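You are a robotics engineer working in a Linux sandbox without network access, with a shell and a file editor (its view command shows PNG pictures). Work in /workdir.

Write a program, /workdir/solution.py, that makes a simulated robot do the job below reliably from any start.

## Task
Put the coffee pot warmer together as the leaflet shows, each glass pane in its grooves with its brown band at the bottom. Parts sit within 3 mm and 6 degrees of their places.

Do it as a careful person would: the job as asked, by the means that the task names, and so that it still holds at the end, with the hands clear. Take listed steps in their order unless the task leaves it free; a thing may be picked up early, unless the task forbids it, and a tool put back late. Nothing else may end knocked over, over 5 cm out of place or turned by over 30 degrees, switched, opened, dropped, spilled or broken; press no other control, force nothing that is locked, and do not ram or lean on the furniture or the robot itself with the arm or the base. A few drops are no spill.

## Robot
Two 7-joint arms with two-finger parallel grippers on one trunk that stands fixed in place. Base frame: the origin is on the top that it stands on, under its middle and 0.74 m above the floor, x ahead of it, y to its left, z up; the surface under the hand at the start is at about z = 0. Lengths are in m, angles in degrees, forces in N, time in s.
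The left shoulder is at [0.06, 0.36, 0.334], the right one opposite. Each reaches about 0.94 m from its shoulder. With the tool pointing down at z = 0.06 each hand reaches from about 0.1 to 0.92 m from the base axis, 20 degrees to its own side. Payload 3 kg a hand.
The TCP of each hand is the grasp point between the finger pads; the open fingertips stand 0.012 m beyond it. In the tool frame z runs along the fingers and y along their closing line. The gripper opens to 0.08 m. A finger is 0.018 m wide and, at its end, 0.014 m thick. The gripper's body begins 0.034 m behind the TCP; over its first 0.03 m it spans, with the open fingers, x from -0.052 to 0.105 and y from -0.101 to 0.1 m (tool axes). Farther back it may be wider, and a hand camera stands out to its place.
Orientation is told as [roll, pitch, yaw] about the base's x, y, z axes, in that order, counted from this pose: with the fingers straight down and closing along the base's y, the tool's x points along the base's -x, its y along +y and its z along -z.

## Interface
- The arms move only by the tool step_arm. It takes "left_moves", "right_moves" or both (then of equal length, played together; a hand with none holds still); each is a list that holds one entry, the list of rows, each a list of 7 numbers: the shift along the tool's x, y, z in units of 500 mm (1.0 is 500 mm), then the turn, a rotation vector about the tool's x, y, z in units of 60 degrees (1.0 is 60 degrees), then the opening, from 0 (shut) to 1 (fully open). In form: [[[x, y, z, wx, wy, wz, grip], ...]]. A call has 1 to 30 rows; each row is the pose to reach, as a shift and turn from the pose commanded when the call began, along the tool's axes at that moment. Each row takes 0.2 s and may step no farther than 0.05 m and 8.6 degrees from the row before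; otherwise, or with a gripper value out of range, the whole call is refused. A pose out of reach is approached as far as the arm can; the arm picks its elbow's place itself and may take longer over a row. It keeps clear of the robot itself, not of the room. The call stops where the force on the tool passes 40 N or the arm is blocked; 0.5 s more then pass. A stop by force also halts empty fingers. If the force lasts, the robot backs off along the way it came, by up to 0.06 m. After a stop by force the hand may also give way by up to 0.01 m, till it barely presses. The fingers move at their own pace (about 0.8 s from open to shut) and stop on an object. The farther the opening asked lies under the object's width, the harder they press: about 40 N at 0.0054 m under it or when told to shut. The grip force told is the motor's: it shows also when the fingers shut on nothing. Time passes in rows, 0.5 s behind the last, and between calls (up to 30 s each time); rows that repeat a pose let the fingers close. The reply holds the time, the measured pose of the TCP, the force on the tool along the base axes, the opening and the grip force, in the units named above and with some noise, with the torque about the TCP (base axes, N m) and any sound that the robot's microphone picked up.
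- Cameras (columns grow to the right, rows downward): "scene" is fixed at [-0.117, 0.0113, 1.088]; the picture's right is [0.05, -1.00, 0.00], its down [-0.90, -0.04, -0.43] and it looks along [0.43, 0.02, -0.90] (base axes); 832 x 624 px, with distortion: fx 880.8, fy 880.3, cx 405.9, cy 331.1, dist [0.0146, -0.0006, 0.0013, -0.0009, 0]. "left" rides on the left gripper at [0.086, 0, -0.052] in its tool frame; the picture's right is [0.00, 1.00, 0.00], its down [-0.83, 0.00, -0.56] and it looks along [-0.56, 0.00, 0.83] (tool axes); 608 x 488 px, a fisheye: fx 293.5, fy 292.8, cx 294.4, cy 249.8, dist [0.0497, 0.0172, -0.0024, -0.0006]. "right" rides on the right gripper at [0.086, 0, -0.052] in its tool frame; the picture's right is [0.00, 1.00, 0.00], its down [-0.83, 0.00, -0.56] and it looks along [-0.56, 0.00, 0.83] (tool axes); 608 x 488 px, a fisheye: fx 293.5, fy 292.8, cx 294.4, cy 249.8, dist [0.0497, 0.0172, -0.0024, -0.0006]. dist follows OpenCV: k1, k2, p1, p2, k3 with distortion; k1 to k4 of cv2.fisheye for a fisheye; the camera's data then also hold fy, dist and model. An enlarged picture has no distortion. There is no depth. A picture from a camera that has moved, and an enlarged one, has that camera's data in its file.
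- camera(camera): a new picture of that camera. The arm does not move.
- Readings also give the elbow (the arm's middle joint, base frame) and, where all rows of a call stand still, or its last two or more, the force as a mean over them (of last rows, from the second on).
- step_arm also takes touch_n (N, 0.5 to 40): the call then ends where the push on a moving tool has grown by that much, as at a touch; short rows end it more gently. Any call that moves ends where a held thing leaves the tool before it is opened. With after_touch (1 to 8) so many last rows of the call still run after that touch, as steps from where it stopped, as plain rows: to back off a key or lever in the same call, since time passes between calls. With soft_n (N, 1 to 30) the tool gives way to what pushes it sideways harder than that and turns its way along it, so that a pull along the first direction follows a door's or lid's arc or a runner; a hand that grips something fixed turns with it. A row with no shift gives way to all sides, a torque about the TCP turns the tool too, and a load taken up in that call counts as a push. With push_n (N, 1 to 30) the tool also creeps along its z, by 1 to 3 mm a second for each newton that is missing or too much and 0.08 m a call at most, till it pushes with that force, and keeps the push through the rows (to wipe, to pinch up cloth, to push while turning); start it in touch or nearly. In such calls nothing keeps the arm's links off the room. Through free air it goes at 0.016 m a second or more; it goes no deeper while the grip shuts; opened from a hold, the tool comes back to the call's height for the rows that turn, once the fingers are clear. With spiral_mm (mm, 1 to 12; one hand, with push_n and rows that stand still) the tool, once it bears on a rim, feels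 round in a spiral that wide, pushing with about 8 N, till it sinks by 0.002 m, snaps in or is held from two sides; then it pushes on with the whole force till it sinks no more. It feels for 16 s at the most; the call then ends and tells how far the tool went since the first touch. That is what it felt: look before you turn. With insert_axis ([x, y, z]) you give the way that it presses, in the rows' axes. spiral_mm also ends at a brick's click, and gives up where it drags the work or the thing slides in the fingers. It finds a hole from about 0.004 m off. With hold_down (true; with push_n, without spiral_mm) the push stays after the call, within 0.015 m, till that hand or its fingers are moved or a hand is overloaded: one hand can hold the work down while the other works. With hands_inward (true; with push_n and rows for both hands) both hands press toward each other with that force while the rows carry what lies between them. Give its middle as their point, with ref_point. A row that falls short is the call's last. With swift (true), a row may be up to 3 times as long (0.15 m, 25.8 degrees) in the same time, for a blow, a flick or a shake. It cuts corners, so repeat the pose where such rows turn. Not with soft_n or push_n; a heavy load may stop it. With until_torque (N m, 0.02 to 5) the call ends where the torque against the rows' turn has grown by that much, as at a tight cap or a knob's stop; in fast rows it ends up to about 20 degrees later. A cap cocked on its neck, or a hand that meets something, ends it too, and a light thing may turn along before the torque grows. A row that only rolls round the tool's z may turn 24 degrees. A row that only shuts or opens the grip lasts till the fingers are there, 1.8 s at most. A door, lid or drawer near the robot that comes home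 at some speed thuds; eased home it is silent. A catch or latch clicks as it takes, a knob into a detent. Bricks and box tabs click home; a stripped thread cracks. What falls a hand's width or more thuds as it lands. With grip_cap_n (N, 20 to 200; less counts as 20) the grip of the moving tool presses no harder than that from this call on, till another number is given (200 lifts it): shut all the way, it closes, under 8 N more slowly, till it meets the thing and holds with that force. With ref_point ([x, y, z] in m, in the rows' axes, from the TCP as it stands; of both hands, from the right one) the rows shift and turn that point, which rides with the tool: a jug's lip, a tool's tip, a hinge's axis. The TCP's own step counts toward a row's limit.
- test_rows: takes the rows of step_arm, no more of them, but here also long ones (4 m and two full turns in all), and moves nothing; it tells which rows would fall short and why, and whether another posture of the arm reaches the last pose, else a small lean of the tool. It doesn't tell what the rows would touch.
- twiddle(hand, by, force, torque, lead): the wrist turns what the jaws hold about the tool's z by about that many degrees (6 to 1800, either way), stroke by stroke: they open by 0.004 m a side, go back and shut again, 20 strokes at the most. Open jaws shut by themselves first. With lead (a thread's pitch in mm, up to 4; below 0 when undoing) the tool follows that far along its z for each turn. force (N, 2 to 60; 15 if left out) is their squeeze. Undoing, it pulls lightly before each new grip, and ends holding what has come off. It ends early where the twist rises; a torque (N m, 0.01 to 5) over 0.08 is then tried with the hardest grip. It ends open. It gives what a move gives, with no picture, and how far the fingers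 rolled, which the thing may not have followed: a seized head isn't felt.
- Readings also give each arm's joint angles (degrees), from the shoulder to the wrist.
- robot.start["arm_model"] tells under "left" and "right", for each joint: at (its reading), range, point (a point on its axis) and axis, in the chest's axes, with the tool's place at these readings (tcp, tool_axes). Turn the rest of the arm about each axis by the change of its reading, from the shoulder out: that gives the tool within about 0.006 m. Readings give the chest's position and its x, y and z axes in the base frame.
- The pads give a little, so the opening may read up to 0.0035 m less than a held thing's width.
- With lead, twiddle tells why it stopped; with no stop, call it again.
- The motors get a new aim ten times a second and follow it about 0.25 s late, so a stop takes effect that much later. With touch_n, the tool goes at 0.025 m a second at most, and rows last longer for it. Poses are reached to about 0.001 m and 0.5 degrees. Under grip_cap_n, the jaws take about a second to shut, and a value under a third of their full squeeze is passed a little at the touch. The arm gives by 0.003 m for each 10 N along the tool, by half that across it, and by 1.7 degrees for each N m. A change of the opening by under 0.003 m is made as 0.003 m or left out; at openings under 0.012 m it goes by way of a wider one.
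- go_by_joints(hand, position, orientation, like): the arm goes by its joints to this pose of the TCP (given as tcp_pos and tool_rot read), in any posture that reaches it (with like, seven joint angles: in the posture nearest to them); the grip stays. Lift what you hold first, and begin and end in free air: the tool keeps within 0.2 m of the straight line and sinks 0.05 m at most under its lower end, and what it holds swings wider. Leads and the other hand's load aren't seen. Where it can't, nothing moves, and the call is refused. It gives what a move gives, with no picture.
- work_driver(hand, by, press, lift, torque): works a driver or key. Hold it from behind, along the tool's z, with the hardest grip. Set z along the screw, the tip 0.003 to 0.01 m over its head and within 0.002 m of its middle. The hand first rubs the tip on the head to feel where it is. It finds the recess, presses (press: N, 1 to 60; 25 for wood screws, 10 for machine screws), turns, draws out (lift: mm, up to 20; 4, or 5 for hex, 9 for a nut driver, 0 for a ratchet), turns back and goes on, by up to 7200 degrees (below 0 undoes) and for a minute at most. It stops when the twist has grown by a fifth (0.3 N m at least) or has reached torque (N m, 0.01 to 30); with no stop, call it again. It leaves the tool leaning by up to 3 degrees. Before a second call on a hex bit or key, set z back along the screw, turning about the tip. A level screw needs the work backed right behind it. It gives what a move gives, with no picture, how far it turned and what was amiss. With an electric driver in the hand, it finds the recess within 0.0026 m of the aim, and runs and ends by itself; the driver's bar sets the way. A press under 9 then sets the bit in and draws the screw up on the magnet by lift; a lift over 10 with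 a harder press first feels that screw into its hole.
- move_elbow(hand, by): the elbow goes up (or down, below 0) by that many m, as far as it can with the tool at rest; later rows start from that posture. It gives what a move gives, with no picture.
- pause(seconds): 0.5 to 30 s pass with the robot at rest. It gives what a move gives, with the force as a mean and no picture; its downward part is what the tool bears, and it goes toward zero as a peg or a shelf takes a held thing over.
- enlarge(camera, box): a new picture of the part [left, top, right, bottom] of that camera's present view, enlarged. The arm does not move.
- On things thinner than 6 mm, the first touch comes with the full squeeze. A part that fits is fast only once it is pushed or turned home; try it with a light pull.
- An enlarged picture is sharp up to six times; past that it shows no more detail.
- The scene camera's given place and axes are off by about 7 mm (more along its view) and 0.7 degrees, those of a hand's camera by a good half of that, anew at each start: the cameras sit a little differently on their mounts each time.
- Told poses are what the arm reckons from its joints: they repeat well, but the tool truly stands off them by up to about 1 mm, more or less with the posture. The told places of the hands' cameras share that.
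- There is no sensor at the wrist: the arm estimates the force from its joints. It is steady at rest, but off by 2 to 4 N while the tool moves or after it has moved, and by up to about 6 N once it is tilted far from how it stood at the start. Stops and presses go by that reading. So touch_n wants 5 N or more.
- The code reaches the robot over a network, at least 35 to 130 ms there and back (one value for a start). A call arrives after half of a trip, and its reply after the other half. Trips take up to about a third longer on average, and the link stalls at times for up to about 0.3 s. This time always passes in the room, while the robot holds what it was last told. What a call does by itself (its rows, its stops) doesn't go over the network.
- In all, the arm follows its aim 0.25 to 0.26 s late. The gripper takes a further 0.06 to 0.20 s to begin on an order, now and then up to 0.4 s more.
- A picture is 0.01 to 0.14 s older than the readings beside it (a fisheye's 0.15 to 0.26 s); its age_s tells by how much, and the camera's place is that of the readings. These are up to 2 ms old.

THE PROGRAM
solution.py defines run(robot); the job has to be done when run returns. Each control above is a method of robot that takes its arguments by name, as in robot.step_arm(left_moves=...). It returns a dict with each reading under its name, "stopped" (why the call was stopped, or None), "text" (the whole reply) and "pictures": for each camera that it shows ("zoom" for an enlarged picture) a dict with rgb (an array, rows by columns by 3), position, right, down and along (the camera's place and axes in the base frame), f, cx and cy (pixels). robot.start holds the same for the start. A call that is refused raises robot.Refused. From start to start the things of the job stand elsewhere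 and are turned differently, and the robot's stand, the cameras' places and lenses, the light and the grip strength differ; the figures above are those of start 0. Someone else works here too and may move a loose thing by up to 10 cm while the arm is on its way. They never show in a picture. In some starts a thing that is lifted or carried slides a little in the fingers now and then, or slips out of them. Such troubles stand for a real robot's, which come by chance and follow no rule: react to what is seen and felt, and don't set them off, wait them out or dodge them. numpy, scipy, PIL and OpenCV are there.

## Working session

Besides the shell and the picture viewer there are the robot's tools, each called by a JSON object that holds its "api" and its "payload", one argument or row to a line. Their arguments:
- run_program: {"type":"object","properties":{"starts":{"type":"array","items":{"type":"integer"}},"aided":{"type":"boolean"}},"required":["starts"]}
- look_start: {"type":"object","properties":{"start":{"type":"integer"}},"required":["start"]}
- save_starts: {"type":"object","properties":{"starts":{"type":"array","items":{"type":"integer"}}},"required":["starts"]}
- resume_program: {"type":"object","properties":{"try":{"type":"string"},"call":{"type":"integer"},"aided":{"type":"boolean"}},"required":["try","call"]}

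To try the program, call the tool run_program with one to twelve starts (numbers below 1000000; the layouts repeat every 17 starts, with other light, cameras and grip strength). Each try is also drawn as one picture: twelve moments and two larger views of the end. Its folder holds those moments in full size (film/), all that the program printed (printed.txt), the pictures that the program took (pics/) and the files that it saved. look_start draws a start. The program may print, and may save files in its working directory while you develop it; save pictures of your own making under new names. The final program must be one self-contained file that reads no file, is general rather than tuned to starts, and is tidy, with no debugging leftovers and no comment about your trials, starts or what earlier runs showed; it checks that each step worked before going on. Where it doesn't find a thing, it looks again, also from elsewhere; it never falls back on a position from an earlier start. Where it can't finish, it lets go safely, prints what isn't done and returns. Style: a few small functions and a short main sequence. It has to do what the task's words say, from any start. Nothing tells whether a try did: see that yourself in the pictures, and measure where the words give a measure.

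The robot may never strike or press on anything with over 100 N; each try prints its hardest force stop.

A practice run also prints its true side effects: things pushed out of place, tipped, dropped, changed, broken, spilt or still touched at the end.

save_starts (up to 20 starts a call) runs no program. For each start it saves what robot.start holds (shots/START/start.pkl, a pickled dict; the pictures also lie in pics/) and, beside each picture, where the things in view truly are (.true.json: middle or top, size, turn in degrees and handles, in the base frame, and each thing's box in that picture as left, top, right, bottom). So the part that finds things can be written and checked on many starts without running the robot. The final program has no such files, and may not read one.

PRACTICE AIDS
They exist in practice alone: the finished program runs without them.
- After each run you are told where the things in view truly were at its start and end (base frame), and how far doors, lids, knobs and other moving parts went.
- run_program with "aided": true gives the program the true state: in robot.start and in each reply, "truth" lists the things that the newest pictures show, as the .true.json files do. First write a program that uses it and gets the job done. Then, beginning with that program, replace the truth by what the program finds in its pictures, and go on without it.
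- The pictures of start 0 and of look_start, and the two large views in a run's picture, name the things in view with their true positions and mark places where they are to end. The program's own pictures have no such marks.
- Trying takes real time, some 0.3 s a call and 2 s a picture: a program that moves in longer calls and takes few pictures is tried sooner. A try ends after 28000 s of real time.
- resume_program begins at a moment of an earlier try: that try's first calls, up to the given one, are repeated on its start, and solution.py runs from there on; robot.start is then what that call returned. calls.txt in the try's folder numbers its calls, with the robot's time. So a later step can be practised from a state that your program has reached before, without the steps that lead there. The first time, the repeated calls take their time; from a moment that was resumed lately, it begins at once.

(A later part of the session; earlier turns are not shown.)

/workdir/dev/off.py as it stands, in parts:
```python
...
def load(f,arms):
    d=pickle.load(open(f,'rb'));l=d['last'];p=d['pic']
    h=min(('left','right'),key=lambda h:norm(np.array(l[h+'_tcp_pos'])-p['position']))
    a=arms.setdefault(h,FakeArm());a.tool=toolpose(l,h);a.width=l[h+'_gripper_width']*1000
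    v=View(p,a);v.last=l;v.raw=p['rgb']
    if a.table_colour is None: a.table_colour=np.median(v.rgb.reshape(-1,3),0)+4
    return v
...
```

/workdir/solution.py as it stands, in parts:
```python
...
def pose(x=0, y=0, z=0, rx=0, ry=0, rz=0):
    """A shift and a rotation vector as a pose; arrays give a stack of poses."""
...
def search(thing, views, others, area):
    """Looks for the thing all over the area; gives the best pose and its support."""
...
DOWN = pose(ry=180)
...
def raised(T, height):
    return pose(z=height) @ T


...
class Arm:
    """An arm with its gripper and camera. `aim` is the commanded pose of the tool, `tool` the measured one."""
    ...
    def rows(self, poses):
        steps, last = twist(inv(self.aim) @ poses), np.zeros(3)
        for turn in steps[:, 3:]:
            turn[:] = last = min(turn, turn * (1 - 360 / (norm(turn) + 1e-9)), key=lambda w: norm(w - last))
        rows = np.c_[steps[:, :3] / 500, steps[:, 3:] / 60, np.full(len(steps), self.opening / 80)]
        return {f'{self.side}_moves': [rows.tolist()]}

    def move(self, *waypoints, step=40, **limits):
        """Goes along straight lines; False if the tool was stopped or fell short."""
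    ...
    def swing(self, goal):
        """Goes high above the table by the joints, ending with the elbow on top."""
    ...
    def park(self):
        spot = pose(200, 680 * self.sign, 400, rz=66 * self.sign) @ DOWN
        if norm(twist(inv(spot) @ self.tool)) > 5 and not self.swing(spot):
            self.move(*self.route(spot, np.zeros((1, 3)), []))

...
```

```bash
cd /workdir; grep -v search runs/011_start0/log.txt | grep -v '^  ' | sed -n '19,400p' | cut -c1-175 | grep -v Traceback
```

```text
[116s c51]   v13 settle cup 0.80 d[-1.23  1.13  0.51 -0.01 -0.08 -0.  ] err[0.1 0.1 0.5] tilt0
[122s c54]   v14 settle cup 0.84 d[-0.41 -0.08  0.18 -0.03 -0.03 -0.  ] err[-0.3  0.1  0.7] tilt0
[125s c56] grip right 0 -> 45.1 F40.1 at[157.6 164.5  18. ]
[126s c57] TOOK cup ('right', np.float64(7.1), 0, array([ 0. ,  0. , 17.3,  0. , -0. ,  0. ]))
[132s c60]   v15 settle cup 0.76 d[ 0.97  0.63 -0.12 -0.02 -0.31 -0.  ] err[-0.  -0.1  0.9] tilt0
[132s c60]   v15 settle base 0.77 d[ 0.48 -0.8   0.28  0.03  0.05 -0.21] err[-0.1 -0.7 -4.7] tilt0
[139s c64]   v16 settle cup 0.76 d[-0.08 -0.03  0.09  0.04  0.07 -0.  ] err[-0.8 -0.9  0.5] tilt0
[139s c64]   v16 settle base 0.70 d[ 0.34 -0.25 -0.13 -0.02  0.06 -0.03] err[-0.4 -1.  -4.9] tilt0
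[141s c65]     move True z33.0 off[-0.43  0.04 -0.28] goal F[-1.4, -1.2, -1.9] w45.1
[142s c66]     move True z29.0 off[-0.33 -0.06 -0.08] goal F[-0.4, -1.5, -0.7] w45.1
[143s c67]     move True z29.0 off[-0.23 -0.06  0.12] goal F[-0.4, -1.6, -1.0] w45.1
[144s c68]     move True z26.9 off[-0.23  0.14  0.92] goal F[-1.2, -2.4, 2.3] w45.1
[145s c69] grip right 59 -> 59.1 F0.0 at[315.1 -31.9  26.7]
[148s c73]   v17 fit cup 0.85 d[ 0.5  -0.34  0.12  0.03 -0.02 -0.  ] err[-0.7 -0.5  0.7] tilt0
[148s c73] FITTED cup [ 0.5  -0.34  0.    0.    0.   -0.  ]
[166s c80]   v18 settle tealight 0.67 d[-0.86  1.45  0.43  0.04 -0.   -0.  ] err[ 0.4 -0.1  0.3] tilt0
[171s c83]   v19 settle tealight 0.70 d[ 0.14  0.07  0.57 -0.02  0.03 -0.  ] err[ 0.5 -0.1  0.9] tilt0
[174s c85] grip left 0 -> 37.0 F40.5 at[169.4  -2.3  21.6]
[175s c86] TOOK tealight ('left', np.float64(6.8), 0, array([ 0. ,  0. , 20.5,  0. , -0. ,  0. ]))
[182s c89]   v20 settle tealight 0.71 d[ 0.05  1.31  0.3   0.19  0.67 -0.  ] err[1.5 0.6 0.8] tilt0
[182s c89]   v20 settle base 0.74 d[-1.26  1.39  0.15 -0.07 -0.14  0.22] err[ 1.1  0.3 -4.7] tilt0
[188s c93]   v21 settle tealight 0.79 d[-0.68 -0.35  0.14 -0.   -0.2   0.  ] err[1.4 0.1 0.7] tilt1
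[188s c93]   v21 settle base 0.71 d[ 0.09 -0.08 -0.48 -0.02 -0.09  0.03] err[ 1.   0.3 -5.2] tilt0
[190s c94]     move True z43.8 off[-0.28 -0.    0.01] goal F[-0.3, -1.3, 0.1] w37.0
[191s c95]     move True z39.8 off[-0.18 -0.    0.31] goal F[-0.5, -1.4, 0.1] w37.0
[192s c96]     move True z38.3 off[-0.28  0.1  -0.39] goal F[-1.4, -1.6, 0.5] w37.0
[193s c97]     move True z35.3 off[-0.18 -0.    0.41] goal F[-1.4, -1.5, 0.5] w37.0
[195s c98] grip left 51 -> 51.0 F0.0 at[314.6 -30.7  35.6]
[198s c102]   v22 fit tealight 0.49 d[ 1.03  0.11  0.48 -0.18 -0.2  -0.  ] err[ 0.8 -0.3 -1.4] tilt0
[198s c102] FITTED tealight [ 1.53 -0.23  0.    0.    0.    0.  ]
[202s c105] test: right hand would fall short: row 11, 12 (row 11: the arm would meet the other arm; short by 0.012 m and 0.0 degrees; no clear posture reaches the last pose f
[202s c106] test: right hand would fall short: row 11 (row 11: the arm would meet the other arm; short by 0.012 m and 1.0 degrees; another posture of the arm reaches the last 
[202s c107] test: right hand would fall short: row 11 (row 11: the arm would meet the other arm; short by 0.012 m and 1.0 degrees; another posture of the arm reaches the last 
[202s c108] test: right hand would fall short: row 11 (row 11: the arm would meet the other arm; short by 0.012 m and 1.0 degrees; another posture of the arm reaches the last 
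[202s c109] test: right hand would fall short: row 11 (row 11: the arm would meet the other arm; short by 0.012 m and 1.0 degrees; another posture of the arm reaches the last 
[202s c110] test: right hand would fall short: row 11 (row 11: the arm would meet the other arm; short by 0.012 m and 1.0 degrees; another posture of the arm reaches the last 
[202s c111] test: right hand would fall short: row 11 (row 11: the arm would meet the other arm; short by 0.012 m and 1.0 degrees; another posture of the arm reaches the last 
[202s c112] test: right hand would fall short: row 11 (row 11: the arm would meet the other arm; short by 0.012 m and 1.0 degrees; another posture of the arm reaches the last 
[202s c113] test: right hand would fall short: row 11 (row 11: the arm would meet the other arm; short by 0.012 m and 1.0 degrees; another posture of the arm reaches the last 
[202s c114] test: right hand would fall short: row 11 (row 11: the arm would meet the other arm; short by 0.012 m and 1.0 degrees; another posture of the arm reaches the last 
[202s c115] test: right hand would fall short: row 11 (row 11: the arm would meet the other arm; short by 0.012 m and 1.0 degrees; another posture of the arm reaches the last 
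[202s c116] test: right hand would fall short: row 11 (row 11: the arm would meet the other arm; short by 0.012 m and 1.0 degrees; another posture of the arm reaches the last 
[218s c121]   v23 settle chimney 0.65 d[-1.44  1.54  0.1  -0.    0.18 -0.  ] err[ 0.3 -1.1  0.1] tilt0
[222s c124]   v24 settle chimney 0.55 d[-0.63  0.04 -0.29 -0.02  0.23  0.  ] err[-0.2 -1.  -0.2] tilt0
[225s c126] grip right 0 -> 52.6 F39.9 at[262.4 311.2  40.3]
[226s c127] TOOK chimney ('right', np.float64(4.6), 12, array([ 0.,  0., 40.,  0., -0.,  0.]))
[235s c131]   v25 settle chimney 0.59 d[-0.77 -0.39 -1.29 -0.35 -0.36 -0.  ] err[-0.3 -0.4 -0.3] tilt1
[235s c131]   v25 settle base 0.78 d[ 0.75 -1.11  0.46  0.15  0.02 -0.25] err[-0.2 -0.5 -4.7] tilt0
[241s c135]   v26 settle chimney 0.62 d[-1.15 -0.07  0.43  0.01  0.22 -0.  ] err[-0.5 -0.6 -0.8] tilt0
[241s c135]   v26 settle base 0.71 d[-0.09 -0.28 -0.21  0.06  0.02 -0.01] err[-0.5 -0.4 -4.9] tilt0
[243s c136]     move True z71.0 off[0.17 0.26 0.34] goal F[-2.7, -1.9, -1.5] w52.6
[244s c137]     move True z67.0 off[-0.03  0.36 -0.66] goal F[-2.9, -0.8, -0.2] w52.6
[246s c138]     move True z58.0 off[-0.03  0.16 -0.26] goal F[-1.4, -1.4, -0.1] w52.6
[247s c139]     move True z54.0 off[0.67 0.06 0.54] goal F[-1.0, -1.0, -0.7] w52.6
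[248s c140] grip right 65.8 -> 65.5 F0.0 at[316.7 -30.5  54. ]
[251s c144]   v27 fit chimney 0.63 d[-0.18  0.54  0.11  0.68 -0.11 -0.  ] err[-0.6 -0.7  0.2] tilt0
[251s c144] FITTED chimney [ 0.31  0.2   0.    0.    0.   -0.  ]
[258s c148]   v28 settle long pane 1 0.77 d[ 1.47  1.87  0.22  0.45  0.02 -0.02] err[-0.2 -0.2  0. ] tilt0
[261s c151]   v29 settle long pane 1 0.89 d[-0.11 -0.23 -0.3  -0.09 -0.01 -0.04] err[ 0.  -0.3 -0.3] tilt0
[265s c153] grip right 0 -> 3.4 F40.4 at[359.1 132.7  68.8]
[266s c154] TOOK long pane 1 ('right', np.float64(5.3), 0, array([ 0.,  0., 63.,  0., -0.,  0.]))
[270s c157]   v30 settle long pane 1 0.75 d[ 0.07  0.77  0.05  0.01 -0.16 -0.32] err[-0.1 -0.7  0.3] tilt0
[270s c157]   v30 settle base 0.76 d[ 0.41  0.42  0.19 -0.03 -0.09  0.07] err[-0.1 -0.7 -4.7] tilt0
[274s c161]   v31 settle long pane 1 0.81 d[ 2.87  0.02 -1.84 -0.11 -1.01 -0.13] err[-0.3  2.1 -1.3] tilt0
[274s c161]   v31 settle base 0.73 d[-0.19 -0.15 -0.21  0.03  0.06  0.01] err[-0.3 -0.6 -4.9] tilt0
[276s c162]     move True z150.5 off[0.03 0.51 0.59] goal F[-1.4, -0.5, -0.8] w3.4
[277s c163]     move True z146.5 off[0.03 0.41 0.49] goal F[-2.2, 1.1, 0.9] w3.4
[278s c164] STOP step_arm stopped in row 4 (right hand): the force on the tool changed by as much as was asked; the commanded pose now lies on the row's line, as far along as 
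[278s c164]     move False z143.5 off[0.63 3.11 0.09] goal[ 0.63  3.11 61.59] F[-0.3, 5.3, -2.5] w3.6 q[-35.6  24.7  79.4 144.4 -41.9  39.7 -12.4]
[281s c168]   v32 settle long pane 1 0.80 d[-3.41 -0.03  0.75  0.08  3.01  0.05] err[-0.3  1.  -1. ] tilt4
[281s c168]   v32 settle base 0.73 d[-0.02  0.07  0.25 -0.03  0.   -0.08] err[-0.2 -0.6 -4.7] tilt0
[283s c169]     move True z150.0 off[0.05 1.11 0.31] goal F[-2.0, -0.9, 0.5] w3.4
[284s c170]     move True z146.0 off[0.05 0.21 0.11] goal F[-0.8, 1.5, 0.3] w3.4
[285s c171] STOP step_arm stopped in row 4 (right hand): the force on the tool changed by as much as was asked; the commanded pose now lies on the row's line, as far along as 
[285s c171]     move False z144.0 off[0.35 2.11 0.01] goal[ 0.35  2.11 62.51] F[-1.1, 3.0, -0.5] w3.6 q[-37.9  24.9  80.4 145.8 -42.1  36.6 -13.2]
[288s c175]   v33 settle long pane 1 0.80 d[-4.01  0.07  0.8   0.15  2.56  0.03] err[-0.  -0.6  0.1] tilt3
[288s c175]   v33 settle base 0.75 d[-0.18 -0.13 -0.19  0.02  0.11  0.04] err[-0.3 -0.5 -4.9] tilt0
[290s c176]     move True z149.1 off[-0.32  0.97 -0.25] goal F[-0.3, 0.0, -1.6] w3.4
[291s c177]     move True z145.1 off[-0.32  0.67  0.05] goal F[-2.3, -0.9, -2.0] w3.4
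[295s c178]     move True z80.6 off[-0.12  0.27 -0.35] goal F[-2.0, -0.9, 0.7] w3.4
[297s c179]     move True z76.6 off[-0.22  0.27  0.55] goal F[-1.6, -1.1, 1.9] w3.4
[298s c180] grip right 17 -> 16.5 F0.0 at[360.2 -30.3  76.2]
[301s c184]   v34 fit long pane 1 0.77 d[ 0.24 -0.1   0.06 -0.26  0.02 -0.14] err[-0.3 -0.9  0.3] tilt0
[301s c184] FITTED long pane 1 [ 0.24 -0.1   0.    0.    0.   -0.14]
[313s c190]   v35 settle long pane 2 0.83 d[-2.05 -0.05 -0.02 -0.05 -0.03  0.13] err[ 0.7  0.  -0.2] tilt0
[317s c193]   v36 settle long pane 2 0.80 d[-0.16 -0.17  0.32  0.03 -0.   -0.  ] err[0.5 0.2 0.1] tilt0
[320s c195] grip left 0 -> 3.7 F39.9 at[399.4 138.9  67.6]
[321s c196] TOOK long pane 2 ('left', np.float64(5.5), 0, array([ 0.,  0., 63.,  0., -0.,  0.]))
[326s c199]   v37 settle long pane 2 0.86 d[ 1.2   0.98  1.95 -0.04 -0.39  0.02] err[0.5 0.4 0.1] tilt0
[326s c199]   v37 settle base 0.71 d[-0.55  1.13 -0.3  -0.16 -0.04  0.15] err[ 0.9  0.1 -5.2] tilt0
[330s c203]   v38 settle long pane 2 0.84 d[-0.26 -0.07 -0.73 -0.03 -0.   -0.01] err[ 1.1 -0.  -0.5] tilt0
[330s c203]   v38 settle base 0.67 d[-0.11 -0.03  0.03 -0.07  0.02  0.01] err[ 1.   0.2 -5.1] tilt0
[332s c204]     move True z147.2 off[-0.25 -0.16 -1.23] goal F[0.2, 0.2, -0.2] w3.7
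[333s c205]     move True z143.2 off[-0.05  0.14 -1.63] goal F[0.1, 0.8, 0.4] w3.7
[337s c206]     move True z78.7 off[-0.35  0.14 -1.53] goal F[-0.6, -1.4, 1.3] w3.7
[338s c207]     move True z74.7 off[0.05 0.14 0.87] goal F[0.0, -2.0, 5.1] w3.7
[340s c208] grip left 17 -> 16.6 F0.1 at[270.1 -29.1  75.5]
[342s c212]   v39 fit long pane 2 0.82 d[-0.39  0.03  0.24  0.15  0.16 -0.02] err[0.9 0.6 0.2] tilt0
[342s c212] FITTED long pane 2 [-0.39  0.03  0.    0.    0.   -0.02]
[344s c214] REFUSED go_by_joints it found no way there; nothing moved
[360s c221]   v40 settle short pane 1 0.66 d[-0.7  -1.59 -0.05 -0.17 -0.02  0.03] err[ 0.1 -1.3 -0.1] tilt0
[364s c224]   v41 settle short pane 1 0.76 d[-0.24 -0.19 -0.   -0.1   0.02  0.03] err[-0.  -1.1 -0.1] tilt0
[367s c226] grip right 0 -> 3.4 F39.9 at[318.5 127.5  68.6]
[368s c227] TOOK short pane 1 ('right', np.float64(5.6), 0, array([ 0.,  0., 63.,  0., -0.,  0.]))
[375s c230]   v42 settle short pane 1 0.80 d[ 0.5  -0.36  0.49 -0.27  0.08 -0.26] err[ 0.1 -0.1  0.2] tilt0
[375s c230]   v42 settle base 0.76 d[ 0.97 -0.99  0.41  0.11 -0.15 -0.21] err[-0.1 -0.6 -4.7] tilt0
[379s c234]   v43 settle short pane 1 0.74 d[ 0.27  0.37 -0.11  0.03  0.03  0.01] err[ 0.4 -0.5  0.4] tilt0
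[379s c234]   v43 settle base 0.76 d[-0.12  0.11  0.04  0.06  0.01 -0.03] err[-0.  -0.5 -4.7] tilt0
[380s c235]     move True z148.6 off[ 0.16  0.18 -0.24] goal F[0.0, -1.2, 0.5] w3.4
[382s c236]     move True z144.6 off[-0.04 -0.42  0.06] goal F[-0.5, -0.2, 0.9] w3.4
[386s c237]     move True z80.1 off[ 0.36 -0.02 -0.04] goal F[-1.9, -0.4, -0.2] w3.4
[387s c238]     move True z76.1 off[0.26 0.48 0.46] goal F[-1.7, -0.1, 5.0] w3.4
[389s c239] grip right 17 -> 17.4 F0.0 at[313.9 -95.   76.6]
[392s c243]   v44 fit short pane 1 0.71 d[-1.03  0.42  0.08  0.46  0.02  0.71] err[-1.5 -0.4  0.6] tilt0
[392s c243] FITTED short pane 1 [-1.03  0.42  0.    0.    0.    0.71]
[398s c247]   v45 settle short pane 2 0.65 d[ 1.14  1.11 -0.07 -0.07  0.    0.08] err[ 0.  -0.5 -0.2] tilt0
[402s c250]   v46 settle short pane 2 0.79 d[ 0.05  0.13  0.08 -0.06 -0.05 -0.18] err[-0.2 -0.5 -0.1] tilt0
[405s c252] grip right 0 -> 3.4 F40.0 at[278.8 123.1  68.9]
[406s c253] TOOK short pane 2 ('right', np.float64(4.3), 0, array([ 0.,  0., 63.,  0., -0.,  0.]))
[412s c256]   v47 settle short pane 2 0.78 d[-0.19 -0.19  0.03 -0.13  0.15 -0.19] err[-0.4 -0.   0.1] tilt0
[412s c256]   v47 settle base 0.74 d[-0.01 -0.24 -0.27  0.02  0.07  0.01] err[-0.3 -0.6 -5. ] tilt0
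[417s c260]   v48 settle short pane 2 0.75 d[ 0.51 -0.05  0.04  0.06 -0.31 -0.06] err[-0.1  0.  -0.3] tilt0
[417s c260]   v48 settle base 0.72 d[-0.04 -0.35  0.12 -0.    0.06  0.01] err[-0.6 -0.6 -4.8] tilt0
[418s c261]     move True z148.5 off[ 0.56 -0.22  0.18] goal F[0.0, 0.8, -0.1] w3.4
[419s c262]     move True z144.5 off[ 0.26 -0.12 -0.32] goal F[0.6, -0.7, 2.0] w3.4
[423s c263]     move True z80.0 off[ 0.06 -0.32 -0.12] goal F[-1.3, -0.3, -0.1] w3.4
[425s c264]     move True z76.0 off[ 0.16 -0.12  0.88] goal F[-1.7, -1.0, 3.2] w3.4
[426s c265] grip right 17 -> 17.4 F0.1 at[314.9  34.6  75.9]
[429s c269]   v49 fit short pane 2 0.62 d[ 0.26  0.27 -0.81  0.05  0.06  0.1 ] err[ 0.  -0.3 -0.7] tilt0
[429s c269] FITTED short pane 2 [0.26 0.27 0.   0.   0.   0.1 ]
[443s c276]   v50 settle frame 0.86 d[-1.7   2.01  0.46  0.01 -0.05  0.11] err[0.7 0.3 0.4] tilt0
[449s c279]   v51 settle frame 0.86 d[-0.18 -0.28  0.22  0.   -0.03  0.02] err[0.3 0.2 0.6] tilt0
[452s c281] grip left 0 -> 18.9 F39.7 at[ 456.5 -270.    13.1]
[454s c282] TOOK frame ('left', np.float64(4.3), 0, array([ 0. , 45.5, 14.5,  0. , -0. ,  0. ]))
[458s c285]   v52 settle frame 0.88 d[-0.74  0.95  2.12 -0.17 -0.08 -0.15] err[0.8 0.6 0.2] tilt0
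[458s c285]   v52 settle base 0.67 d[-0.81  1.4  -0.16 -0.03  0.05  0.11] err[ 0.8  0.2 -5. ] tilt0
[462s c289]   v53 settle frame 0.88 d[-0.08 -0.07 -0.31  0.02  0.01  0.01] err[ 0.9  0.  -0.4] tilt0
[462s c289]   v53 settle base 0.64 d[ 0.04  0.05  0.07 -0.02 -0.02  0.03] err[ 0.9  0.2 -4.9] tilt0
[464s c290]     move True z107.6 off[-0.1  1.  -2. ] goal F[0.4, -0.5, -0.8] w18.9
[465s c291]     move True z103.6 off[ 0.3  1.1 -1.9] goal F[0.1, -0.8, -1.0] w18.9
[466s c292]     move True z99.9 off[-0.4  0.9 -2. ] goal F[0.8, 0.0, -1.1] w18.9
[467s c293]     move True z95.9 off[-0.1  0.5  1. ] goal F[-1.0, 2.1, 5.9] w18.9
[469s c294] grip left 32 -> 31.9 F0.1 at[360.3 -30.   97. ]
[472s c298]   v54 fit frame 0.91 d[-0.34 -0.13 -0.04 -0.03  0.02  0.09] err[0.7 0.5 0. ] tilt0
[472s c298] FITTED frame [-0.34 -0.13  0.    0.    0.    0.09]
[472s c299] test: left hand would fall short: row 11, 12 (row 11: the arm would meet the other arm; short by 0.005 m and 1.0 degrees; another posture of the arm reaches the la
[479s c303]   v55 settle long bar 0.72 d[-0.89  2.08 -1.06  0.05  0.05  0.04] err[ 0.3  0.4 -1.2] tilt0
[485s c306]   v56 settle long bar 0.76 d[-0.36 -0.21  0.44 -0.02  0.04  0.05] err[-0.1  0.4 -0.7] tilt0
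[488s c308] grip left 0 -> 4.6 F40.0 at[ 253.6 -301.5   13.3]
[489s c309] TOOK long bar ('left', np.float64(5.7), 1, array([ 19.,   0.,  15.,   0.,  -0., 180.]))
[491s c310]     move False z185.8 off[0. 0. 0.] goal[ -61.91 -291.13   52.78] F[-1.0, -0.2, -1.0] w4.6 q[  25.7   57.7   66.4   89.1  -55.    70.8 -112.8]
[491s c310] TROUBLE the hand was stopped while it carried the long bar
[492s c311]     move False z187.5 off[0. 0. 0.] goal[  0.01   0.66 -95.58] F[-0.4, 0.1, -1.7] w4.6 q[  25.7   57.5   66.5   89.1  -54.9   70.8 -112.8]
[492s c311] TROUBLE the hand was stopped while it carried the long bar
<run_path>.Trouble: the hand was stopped while it carried the long bar

During handling of the above exception, another exception occurred:

<run_path>.Trouble: the hand was stopped while it carried the long bar

[492s c311] real 711s cpu 76s
```

```bash
cd /workdir && cat > dev/brief.sh <<'E'
#!/bin/sh
# brief.sh RUNNO : notable lines of each log
for d in /workdir/runs/$(printf %03d $1)_*; do echo "== $(basename $d) $(tail -1 $d/log.txt)"; grep -E "TROUBLE|STOP|REFUSED|SOUND|move False|NOTE|Error" $d/log.txt | sed 's/the force on the tool changed.*/touch/' | cut -c1-${2:-150} | head -${3:-14}; done
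E
chmod +x dev/brief.sh
export OMP_NUM_THREADS=1; python dev/show.py 11:0 30 31 32 22; grep -B3 -A1 TROUBLE runs/011_start6/log.txt | cut -c1-200|head -12
```

```text
[104s c55] test: right hand would fall short: row 11 (row 11: the arm would meet the other arm; short by 0.045 m and 4.0 degrees; another posture of the arm reaches the last pose)
[123s c60]   v13 settle cup 0.79 d[-2.    1.48  0.5  -0.04  0.01 -0.  ] err[-0.7 -0.7  0.5] tilt0
[129s c63]   v14 settle cup 0.02 d[ 0.19  0.17  0.12 -0.    0.   -0.  ] err[-62.5 -18.6   0.6] tilt0
[129s c63] TROUBLE the cup is no longer where it was
[131s c64]     move False z159.1 off[0. 0. 0.] goal[ -0.61  -0.29 -40.9 ] F[0.2, 0.0, -2.9] w59.2 q[  34.5   68.5   60.4   74.8  -71.8   48.1 -150.7]
--
[397s c230] grip right 0 -> 3.5 F19.7 at[267.6 268.5  68.6]
[398s c231] TOOK short pane 1 ('right', np.float64(4.5), 0, array([ 0.,  0., 63.,  0., -0.,  0.]))
[399s c232]     move False z176.8 off[0. 0. 0.] goal[-47.08 133.45  -4.23] F[-0.8, 0.6, -0.2] w3.5 q[ 36.2  37.5  41.6  99.2 -29.6  55.   17. ]
[399s c232] TROUBLE the hand was stopped while it carried the short pane 1
[400s c233]     move False z177.0 off[0. 0. 0.] goal[  -0.17    0.13 -154.05] F[-0.6, 0.8, -0.4] w3.5 q[ 36.2  37.5  41.6  99.2 -29.6  55.   17. ]
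[400s c233] TROUBLE the hand was stopped while it carried the short pane 1
```

View /workdir/tmp/show.png

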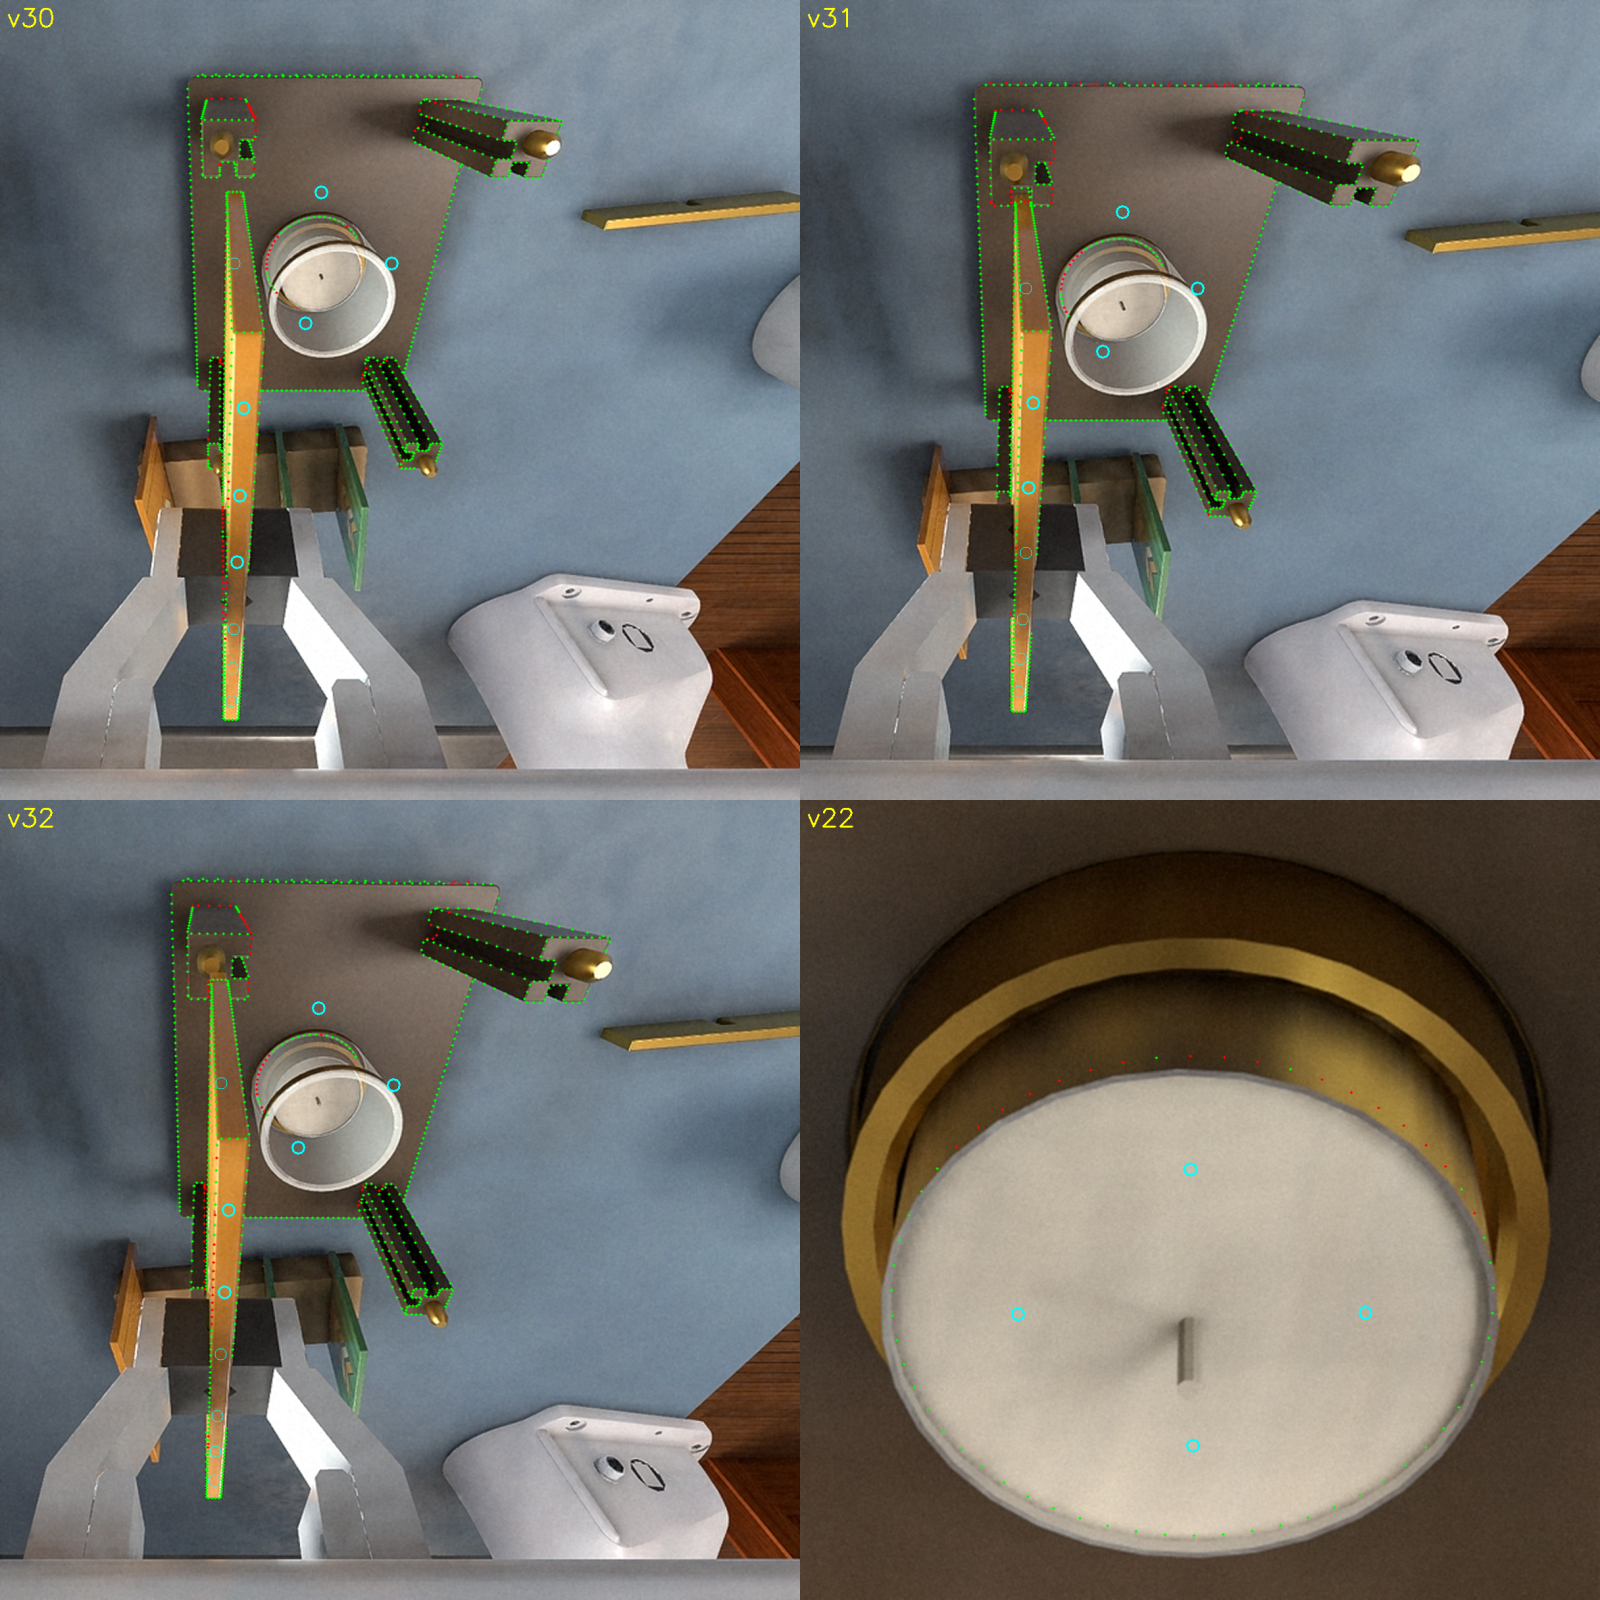

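View /workdir/runs/011_start0/film.png

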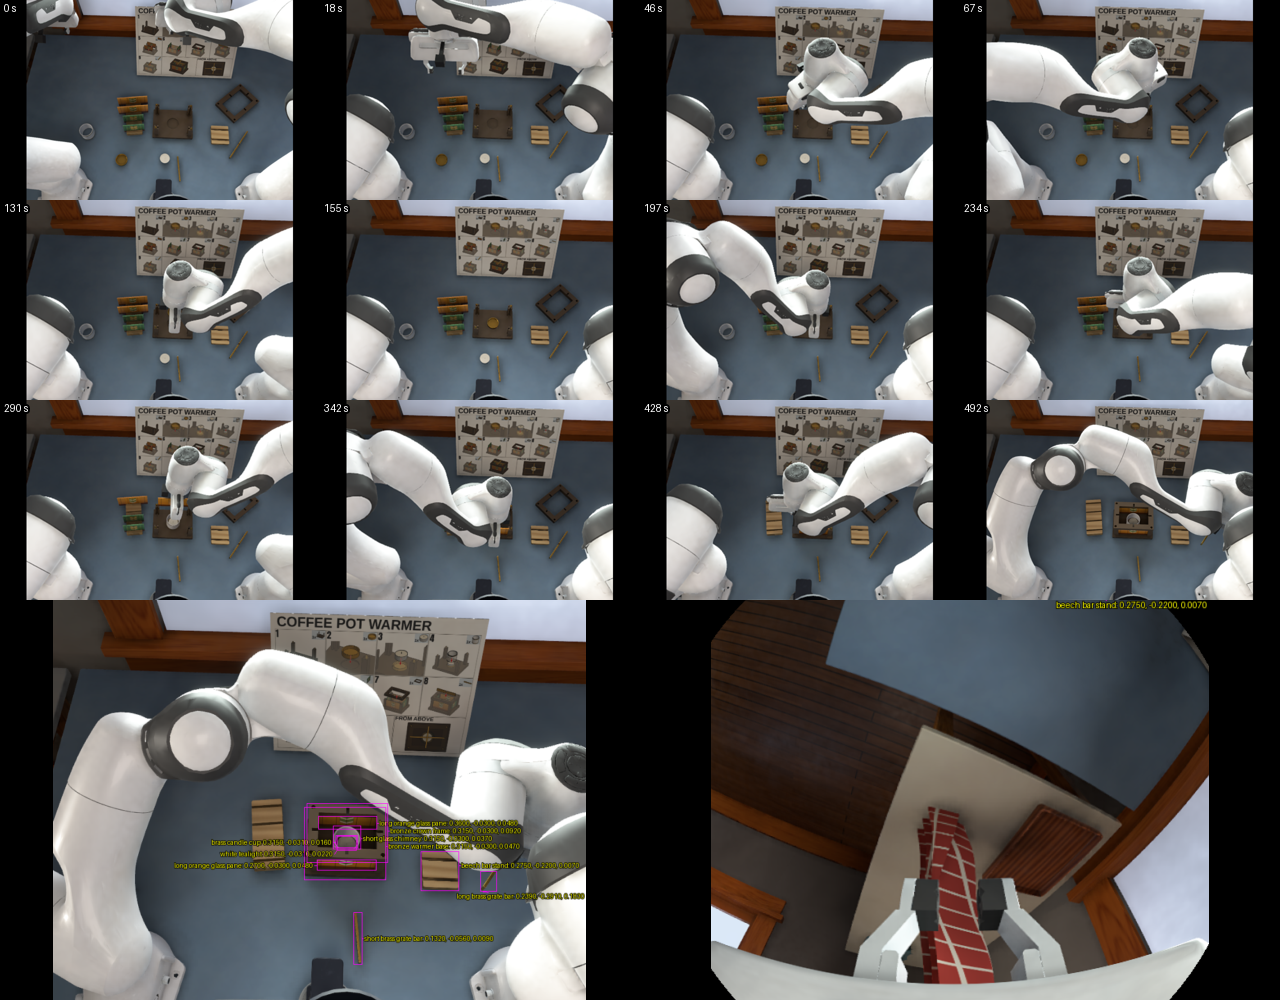

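```bash
cd /workdir && python - <<'E'
import pickle
d=pickle.load(open('runs/011_start0/v054.pkl','rb'))
for o in d['truth']:
    if any(k in o['name'] for k in('tea','cup','crown','chim')): print({k:v for k,v in o.items() if k not in('box',)})
print(d['last']['right_joint angles'],d['last']['right_elbow'])
E
grep -n "test_rows" -A1 runs/011_start0/calls.txt | head -4 | cut -c1-300
```

```text
{'name': 'brass candle cup', 'centre': [0.315, -0.031, 0.016], 'size': [0.046, 0.046, 0.012], 'yaw': -24.0, 'tilt': 0, 'foot_top_z': [0.01, 0.023]}
{'name': 'white tealight', 'centre': [0.315, -0.031, 0.022], 'size': [0.038, 0.038, 0.016], 'yaw': -66.0, 'tilt': 0, 'foot_top_z': [0.014, 0.031]}
{'name': 'short glass chimney', 'centre': [0.315, -0.03, 0.037], 'size': [0.053, 0.053, 0.046], 'yaw': 24.0, 'tilt': 0, 'foot_top_z': [0.014, 0.06]}
{'name': 'bronze crown frame', 'centre': [0.315, -0.03, 0.092], 'size': [0.15, 0.11, 0.016], 'yaw': -90.0, 'tilt': 0, 'foot_top_z': [0.084, 0.1]}
[-64.2, -38.2, -1.8, 144.2, -1.2, 74.1, 0.6] [0.001, -0.243, 0.6331]
47:47 106.6 s test_rows
48-48 110.8 s step_arm
--
76:76 154.9 s test_rows
```

```bash
cd /workdir && cat src/[1-4]_*.py > solution.py && cat >> solution.py <<'E'
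import re
def run(robot):
    L,R=Arm(robot,'left'),Arm(robot,'right')
    for a in (L,R): a.move(raised(a.aim,370-a.aim[2,3]))
    L.park()
    for b,r,z in ((66,349,400),(66,470,330),(90,420,330),(45,480,330),(110,420,330)):
        ok=R.swing(pose(*(R.shoulder+r*np.array([np.cos(np.radians(b)),-np.sin(np.radians(b))])),z,rz=-b)@DOWN)
        L.swing(pose(400,0,250,rz=-45)@DOWN)
        print('park',b,r,z,ok,R.joints[:2])
        for z in (20,185):
          s=''
          for beta in (-10,15,40,65):
            for yaw in (60,-120):
                ds=np.arange(340,110,-10)
                W=[pose(400,0,250,rz=-45+(yaw+45)/2)@DOWN]+[pose(*(R.shoulder+d*np.array([np.cos(np.radians(beta)),np.sin(np.radians(beta))])),z,rz=yaw)@DOWN for d in ds]
                t=robot.test_rows(**L.rows(np.array(W)))['text']
                m=re.search(r'fall short: row (\d+)',t)
                s+=f" {ds[int(m.group(1))-3] if m else 0}"
            s+=' |'
          print('  z',z,s)
        L.park()
    R.park()
E
```

```text
(no output)
```

{"api": "run_program", "payload": {
  "starts": [0],
  "aided": true
}}

```text
start 0: the program ran to its end; ended at 66 s after 99 calls; force stops 0; side effects: none; picture: runs/012_start0/film.png
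truly, at the start (base frame, m): brass candle cup middle [0.158, 0.165, 0.006], turned -113.0 degrees; white tealight middle [0.169, -0.002, 0.008], turned 174.0 degrees; short glass chimney middle [0.263, 0.312, 0.023], turned -156.0 degrees; short green glass pane middle [0.28, 0.124, 0.04], turned -83.0 degrees; short green glass pane middle [0.319, 0.129, 0.04], turned -83.0 degrees; long orange glass pane middle [0.359, 0.133, 0.04], turned -83.0 degrees; long orange glass pane middle [0.399, 0.138, 0.04], turned -83.0 degrees; bronze crown frame middle [0.422, -0.301, 0.008], turned -48.0 degrees; long brass grate bar middle [0.238, -0.292, 0.009], turned -35.0 degrees; short brass grate bar middle [0.132, -0.056, 0.009], turned -174.0 degrees; leaflet middle [0.64, -0.076, 0.133], turned -90.0 degrees; bronze warmer base middle [0.315, -0.03, 0.047], turned -90.0 degrees; beech pane stand middle [0.339, 0.131, 0.01], turned -83.0 degrees; beech bar stand middle [0.275, -0.22, 0.007], turned -90.0 degrees
truly, at the end (base frame, m): brass candle cup middle [0.158, 0.165, 0.006], turned -113.0 degrees; white tealight middle [0.169, -0.002, 0.008], turned 174.0 degrees; short glass chimney middle [0.263, 0.312, 0.023], turned -156.0 degrees; short green glass pane middle [0.28, 0.124, 0.04], turned -83.0 degrees; short green glass pane middle [0.319, 0.129, 0.04], turned -83.0 degrees; long orange glass pane middle [0.359, 0.133, 0.04], turned -83.0 degrees; long orange glass pane middle [0.399, 0.138, 0.04], turned -83.0 degrees; bronze crown frame middle [0.422, -0.301, 0.008], turned -48.0 degrees; long brass grate bar middle [0.238, -0.292, 0.009], turned -35.0 degrees; short brass grate bar middle [0.132, -0.056, 0.009], turned -174.0 degrees
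park 66 349 400 True [-64.2 -38.3]
  z 20  120 120 | 240 170 | 210 170 | 220 160 |
  z 185  120 120 | 290 210 | 220 200 | 180 180 |
park 66 470 330 True [-66.  -12.9]
  z 20  120 120 | 200 170 | 210 160 | 220 160 |
  z 185  120 120 | 290 200 | 200 200 | 170 170 |
park 90 420 330 True [-92.  -22.1]
  z 20  120 120 | 200 170 | 210 160 | 220 160 |
  z 185  120 120 | 270 200 | 190 170 | 170 160 |
park 45 480 330 True [-44.6 -11.5]
  z 20  120 120 | 240 170 | 210 160 | 220 160 |
  z 185  120 120 | 290 210 | 230 200 | 190 190 |
park 110 420 330 True [-106.7  -22. ]
  z 20  120 120 | 200 170 | 210 160 | 220 160 |
  z 185  120 120 | 250 190 | 180 160 | 170 160 |
```

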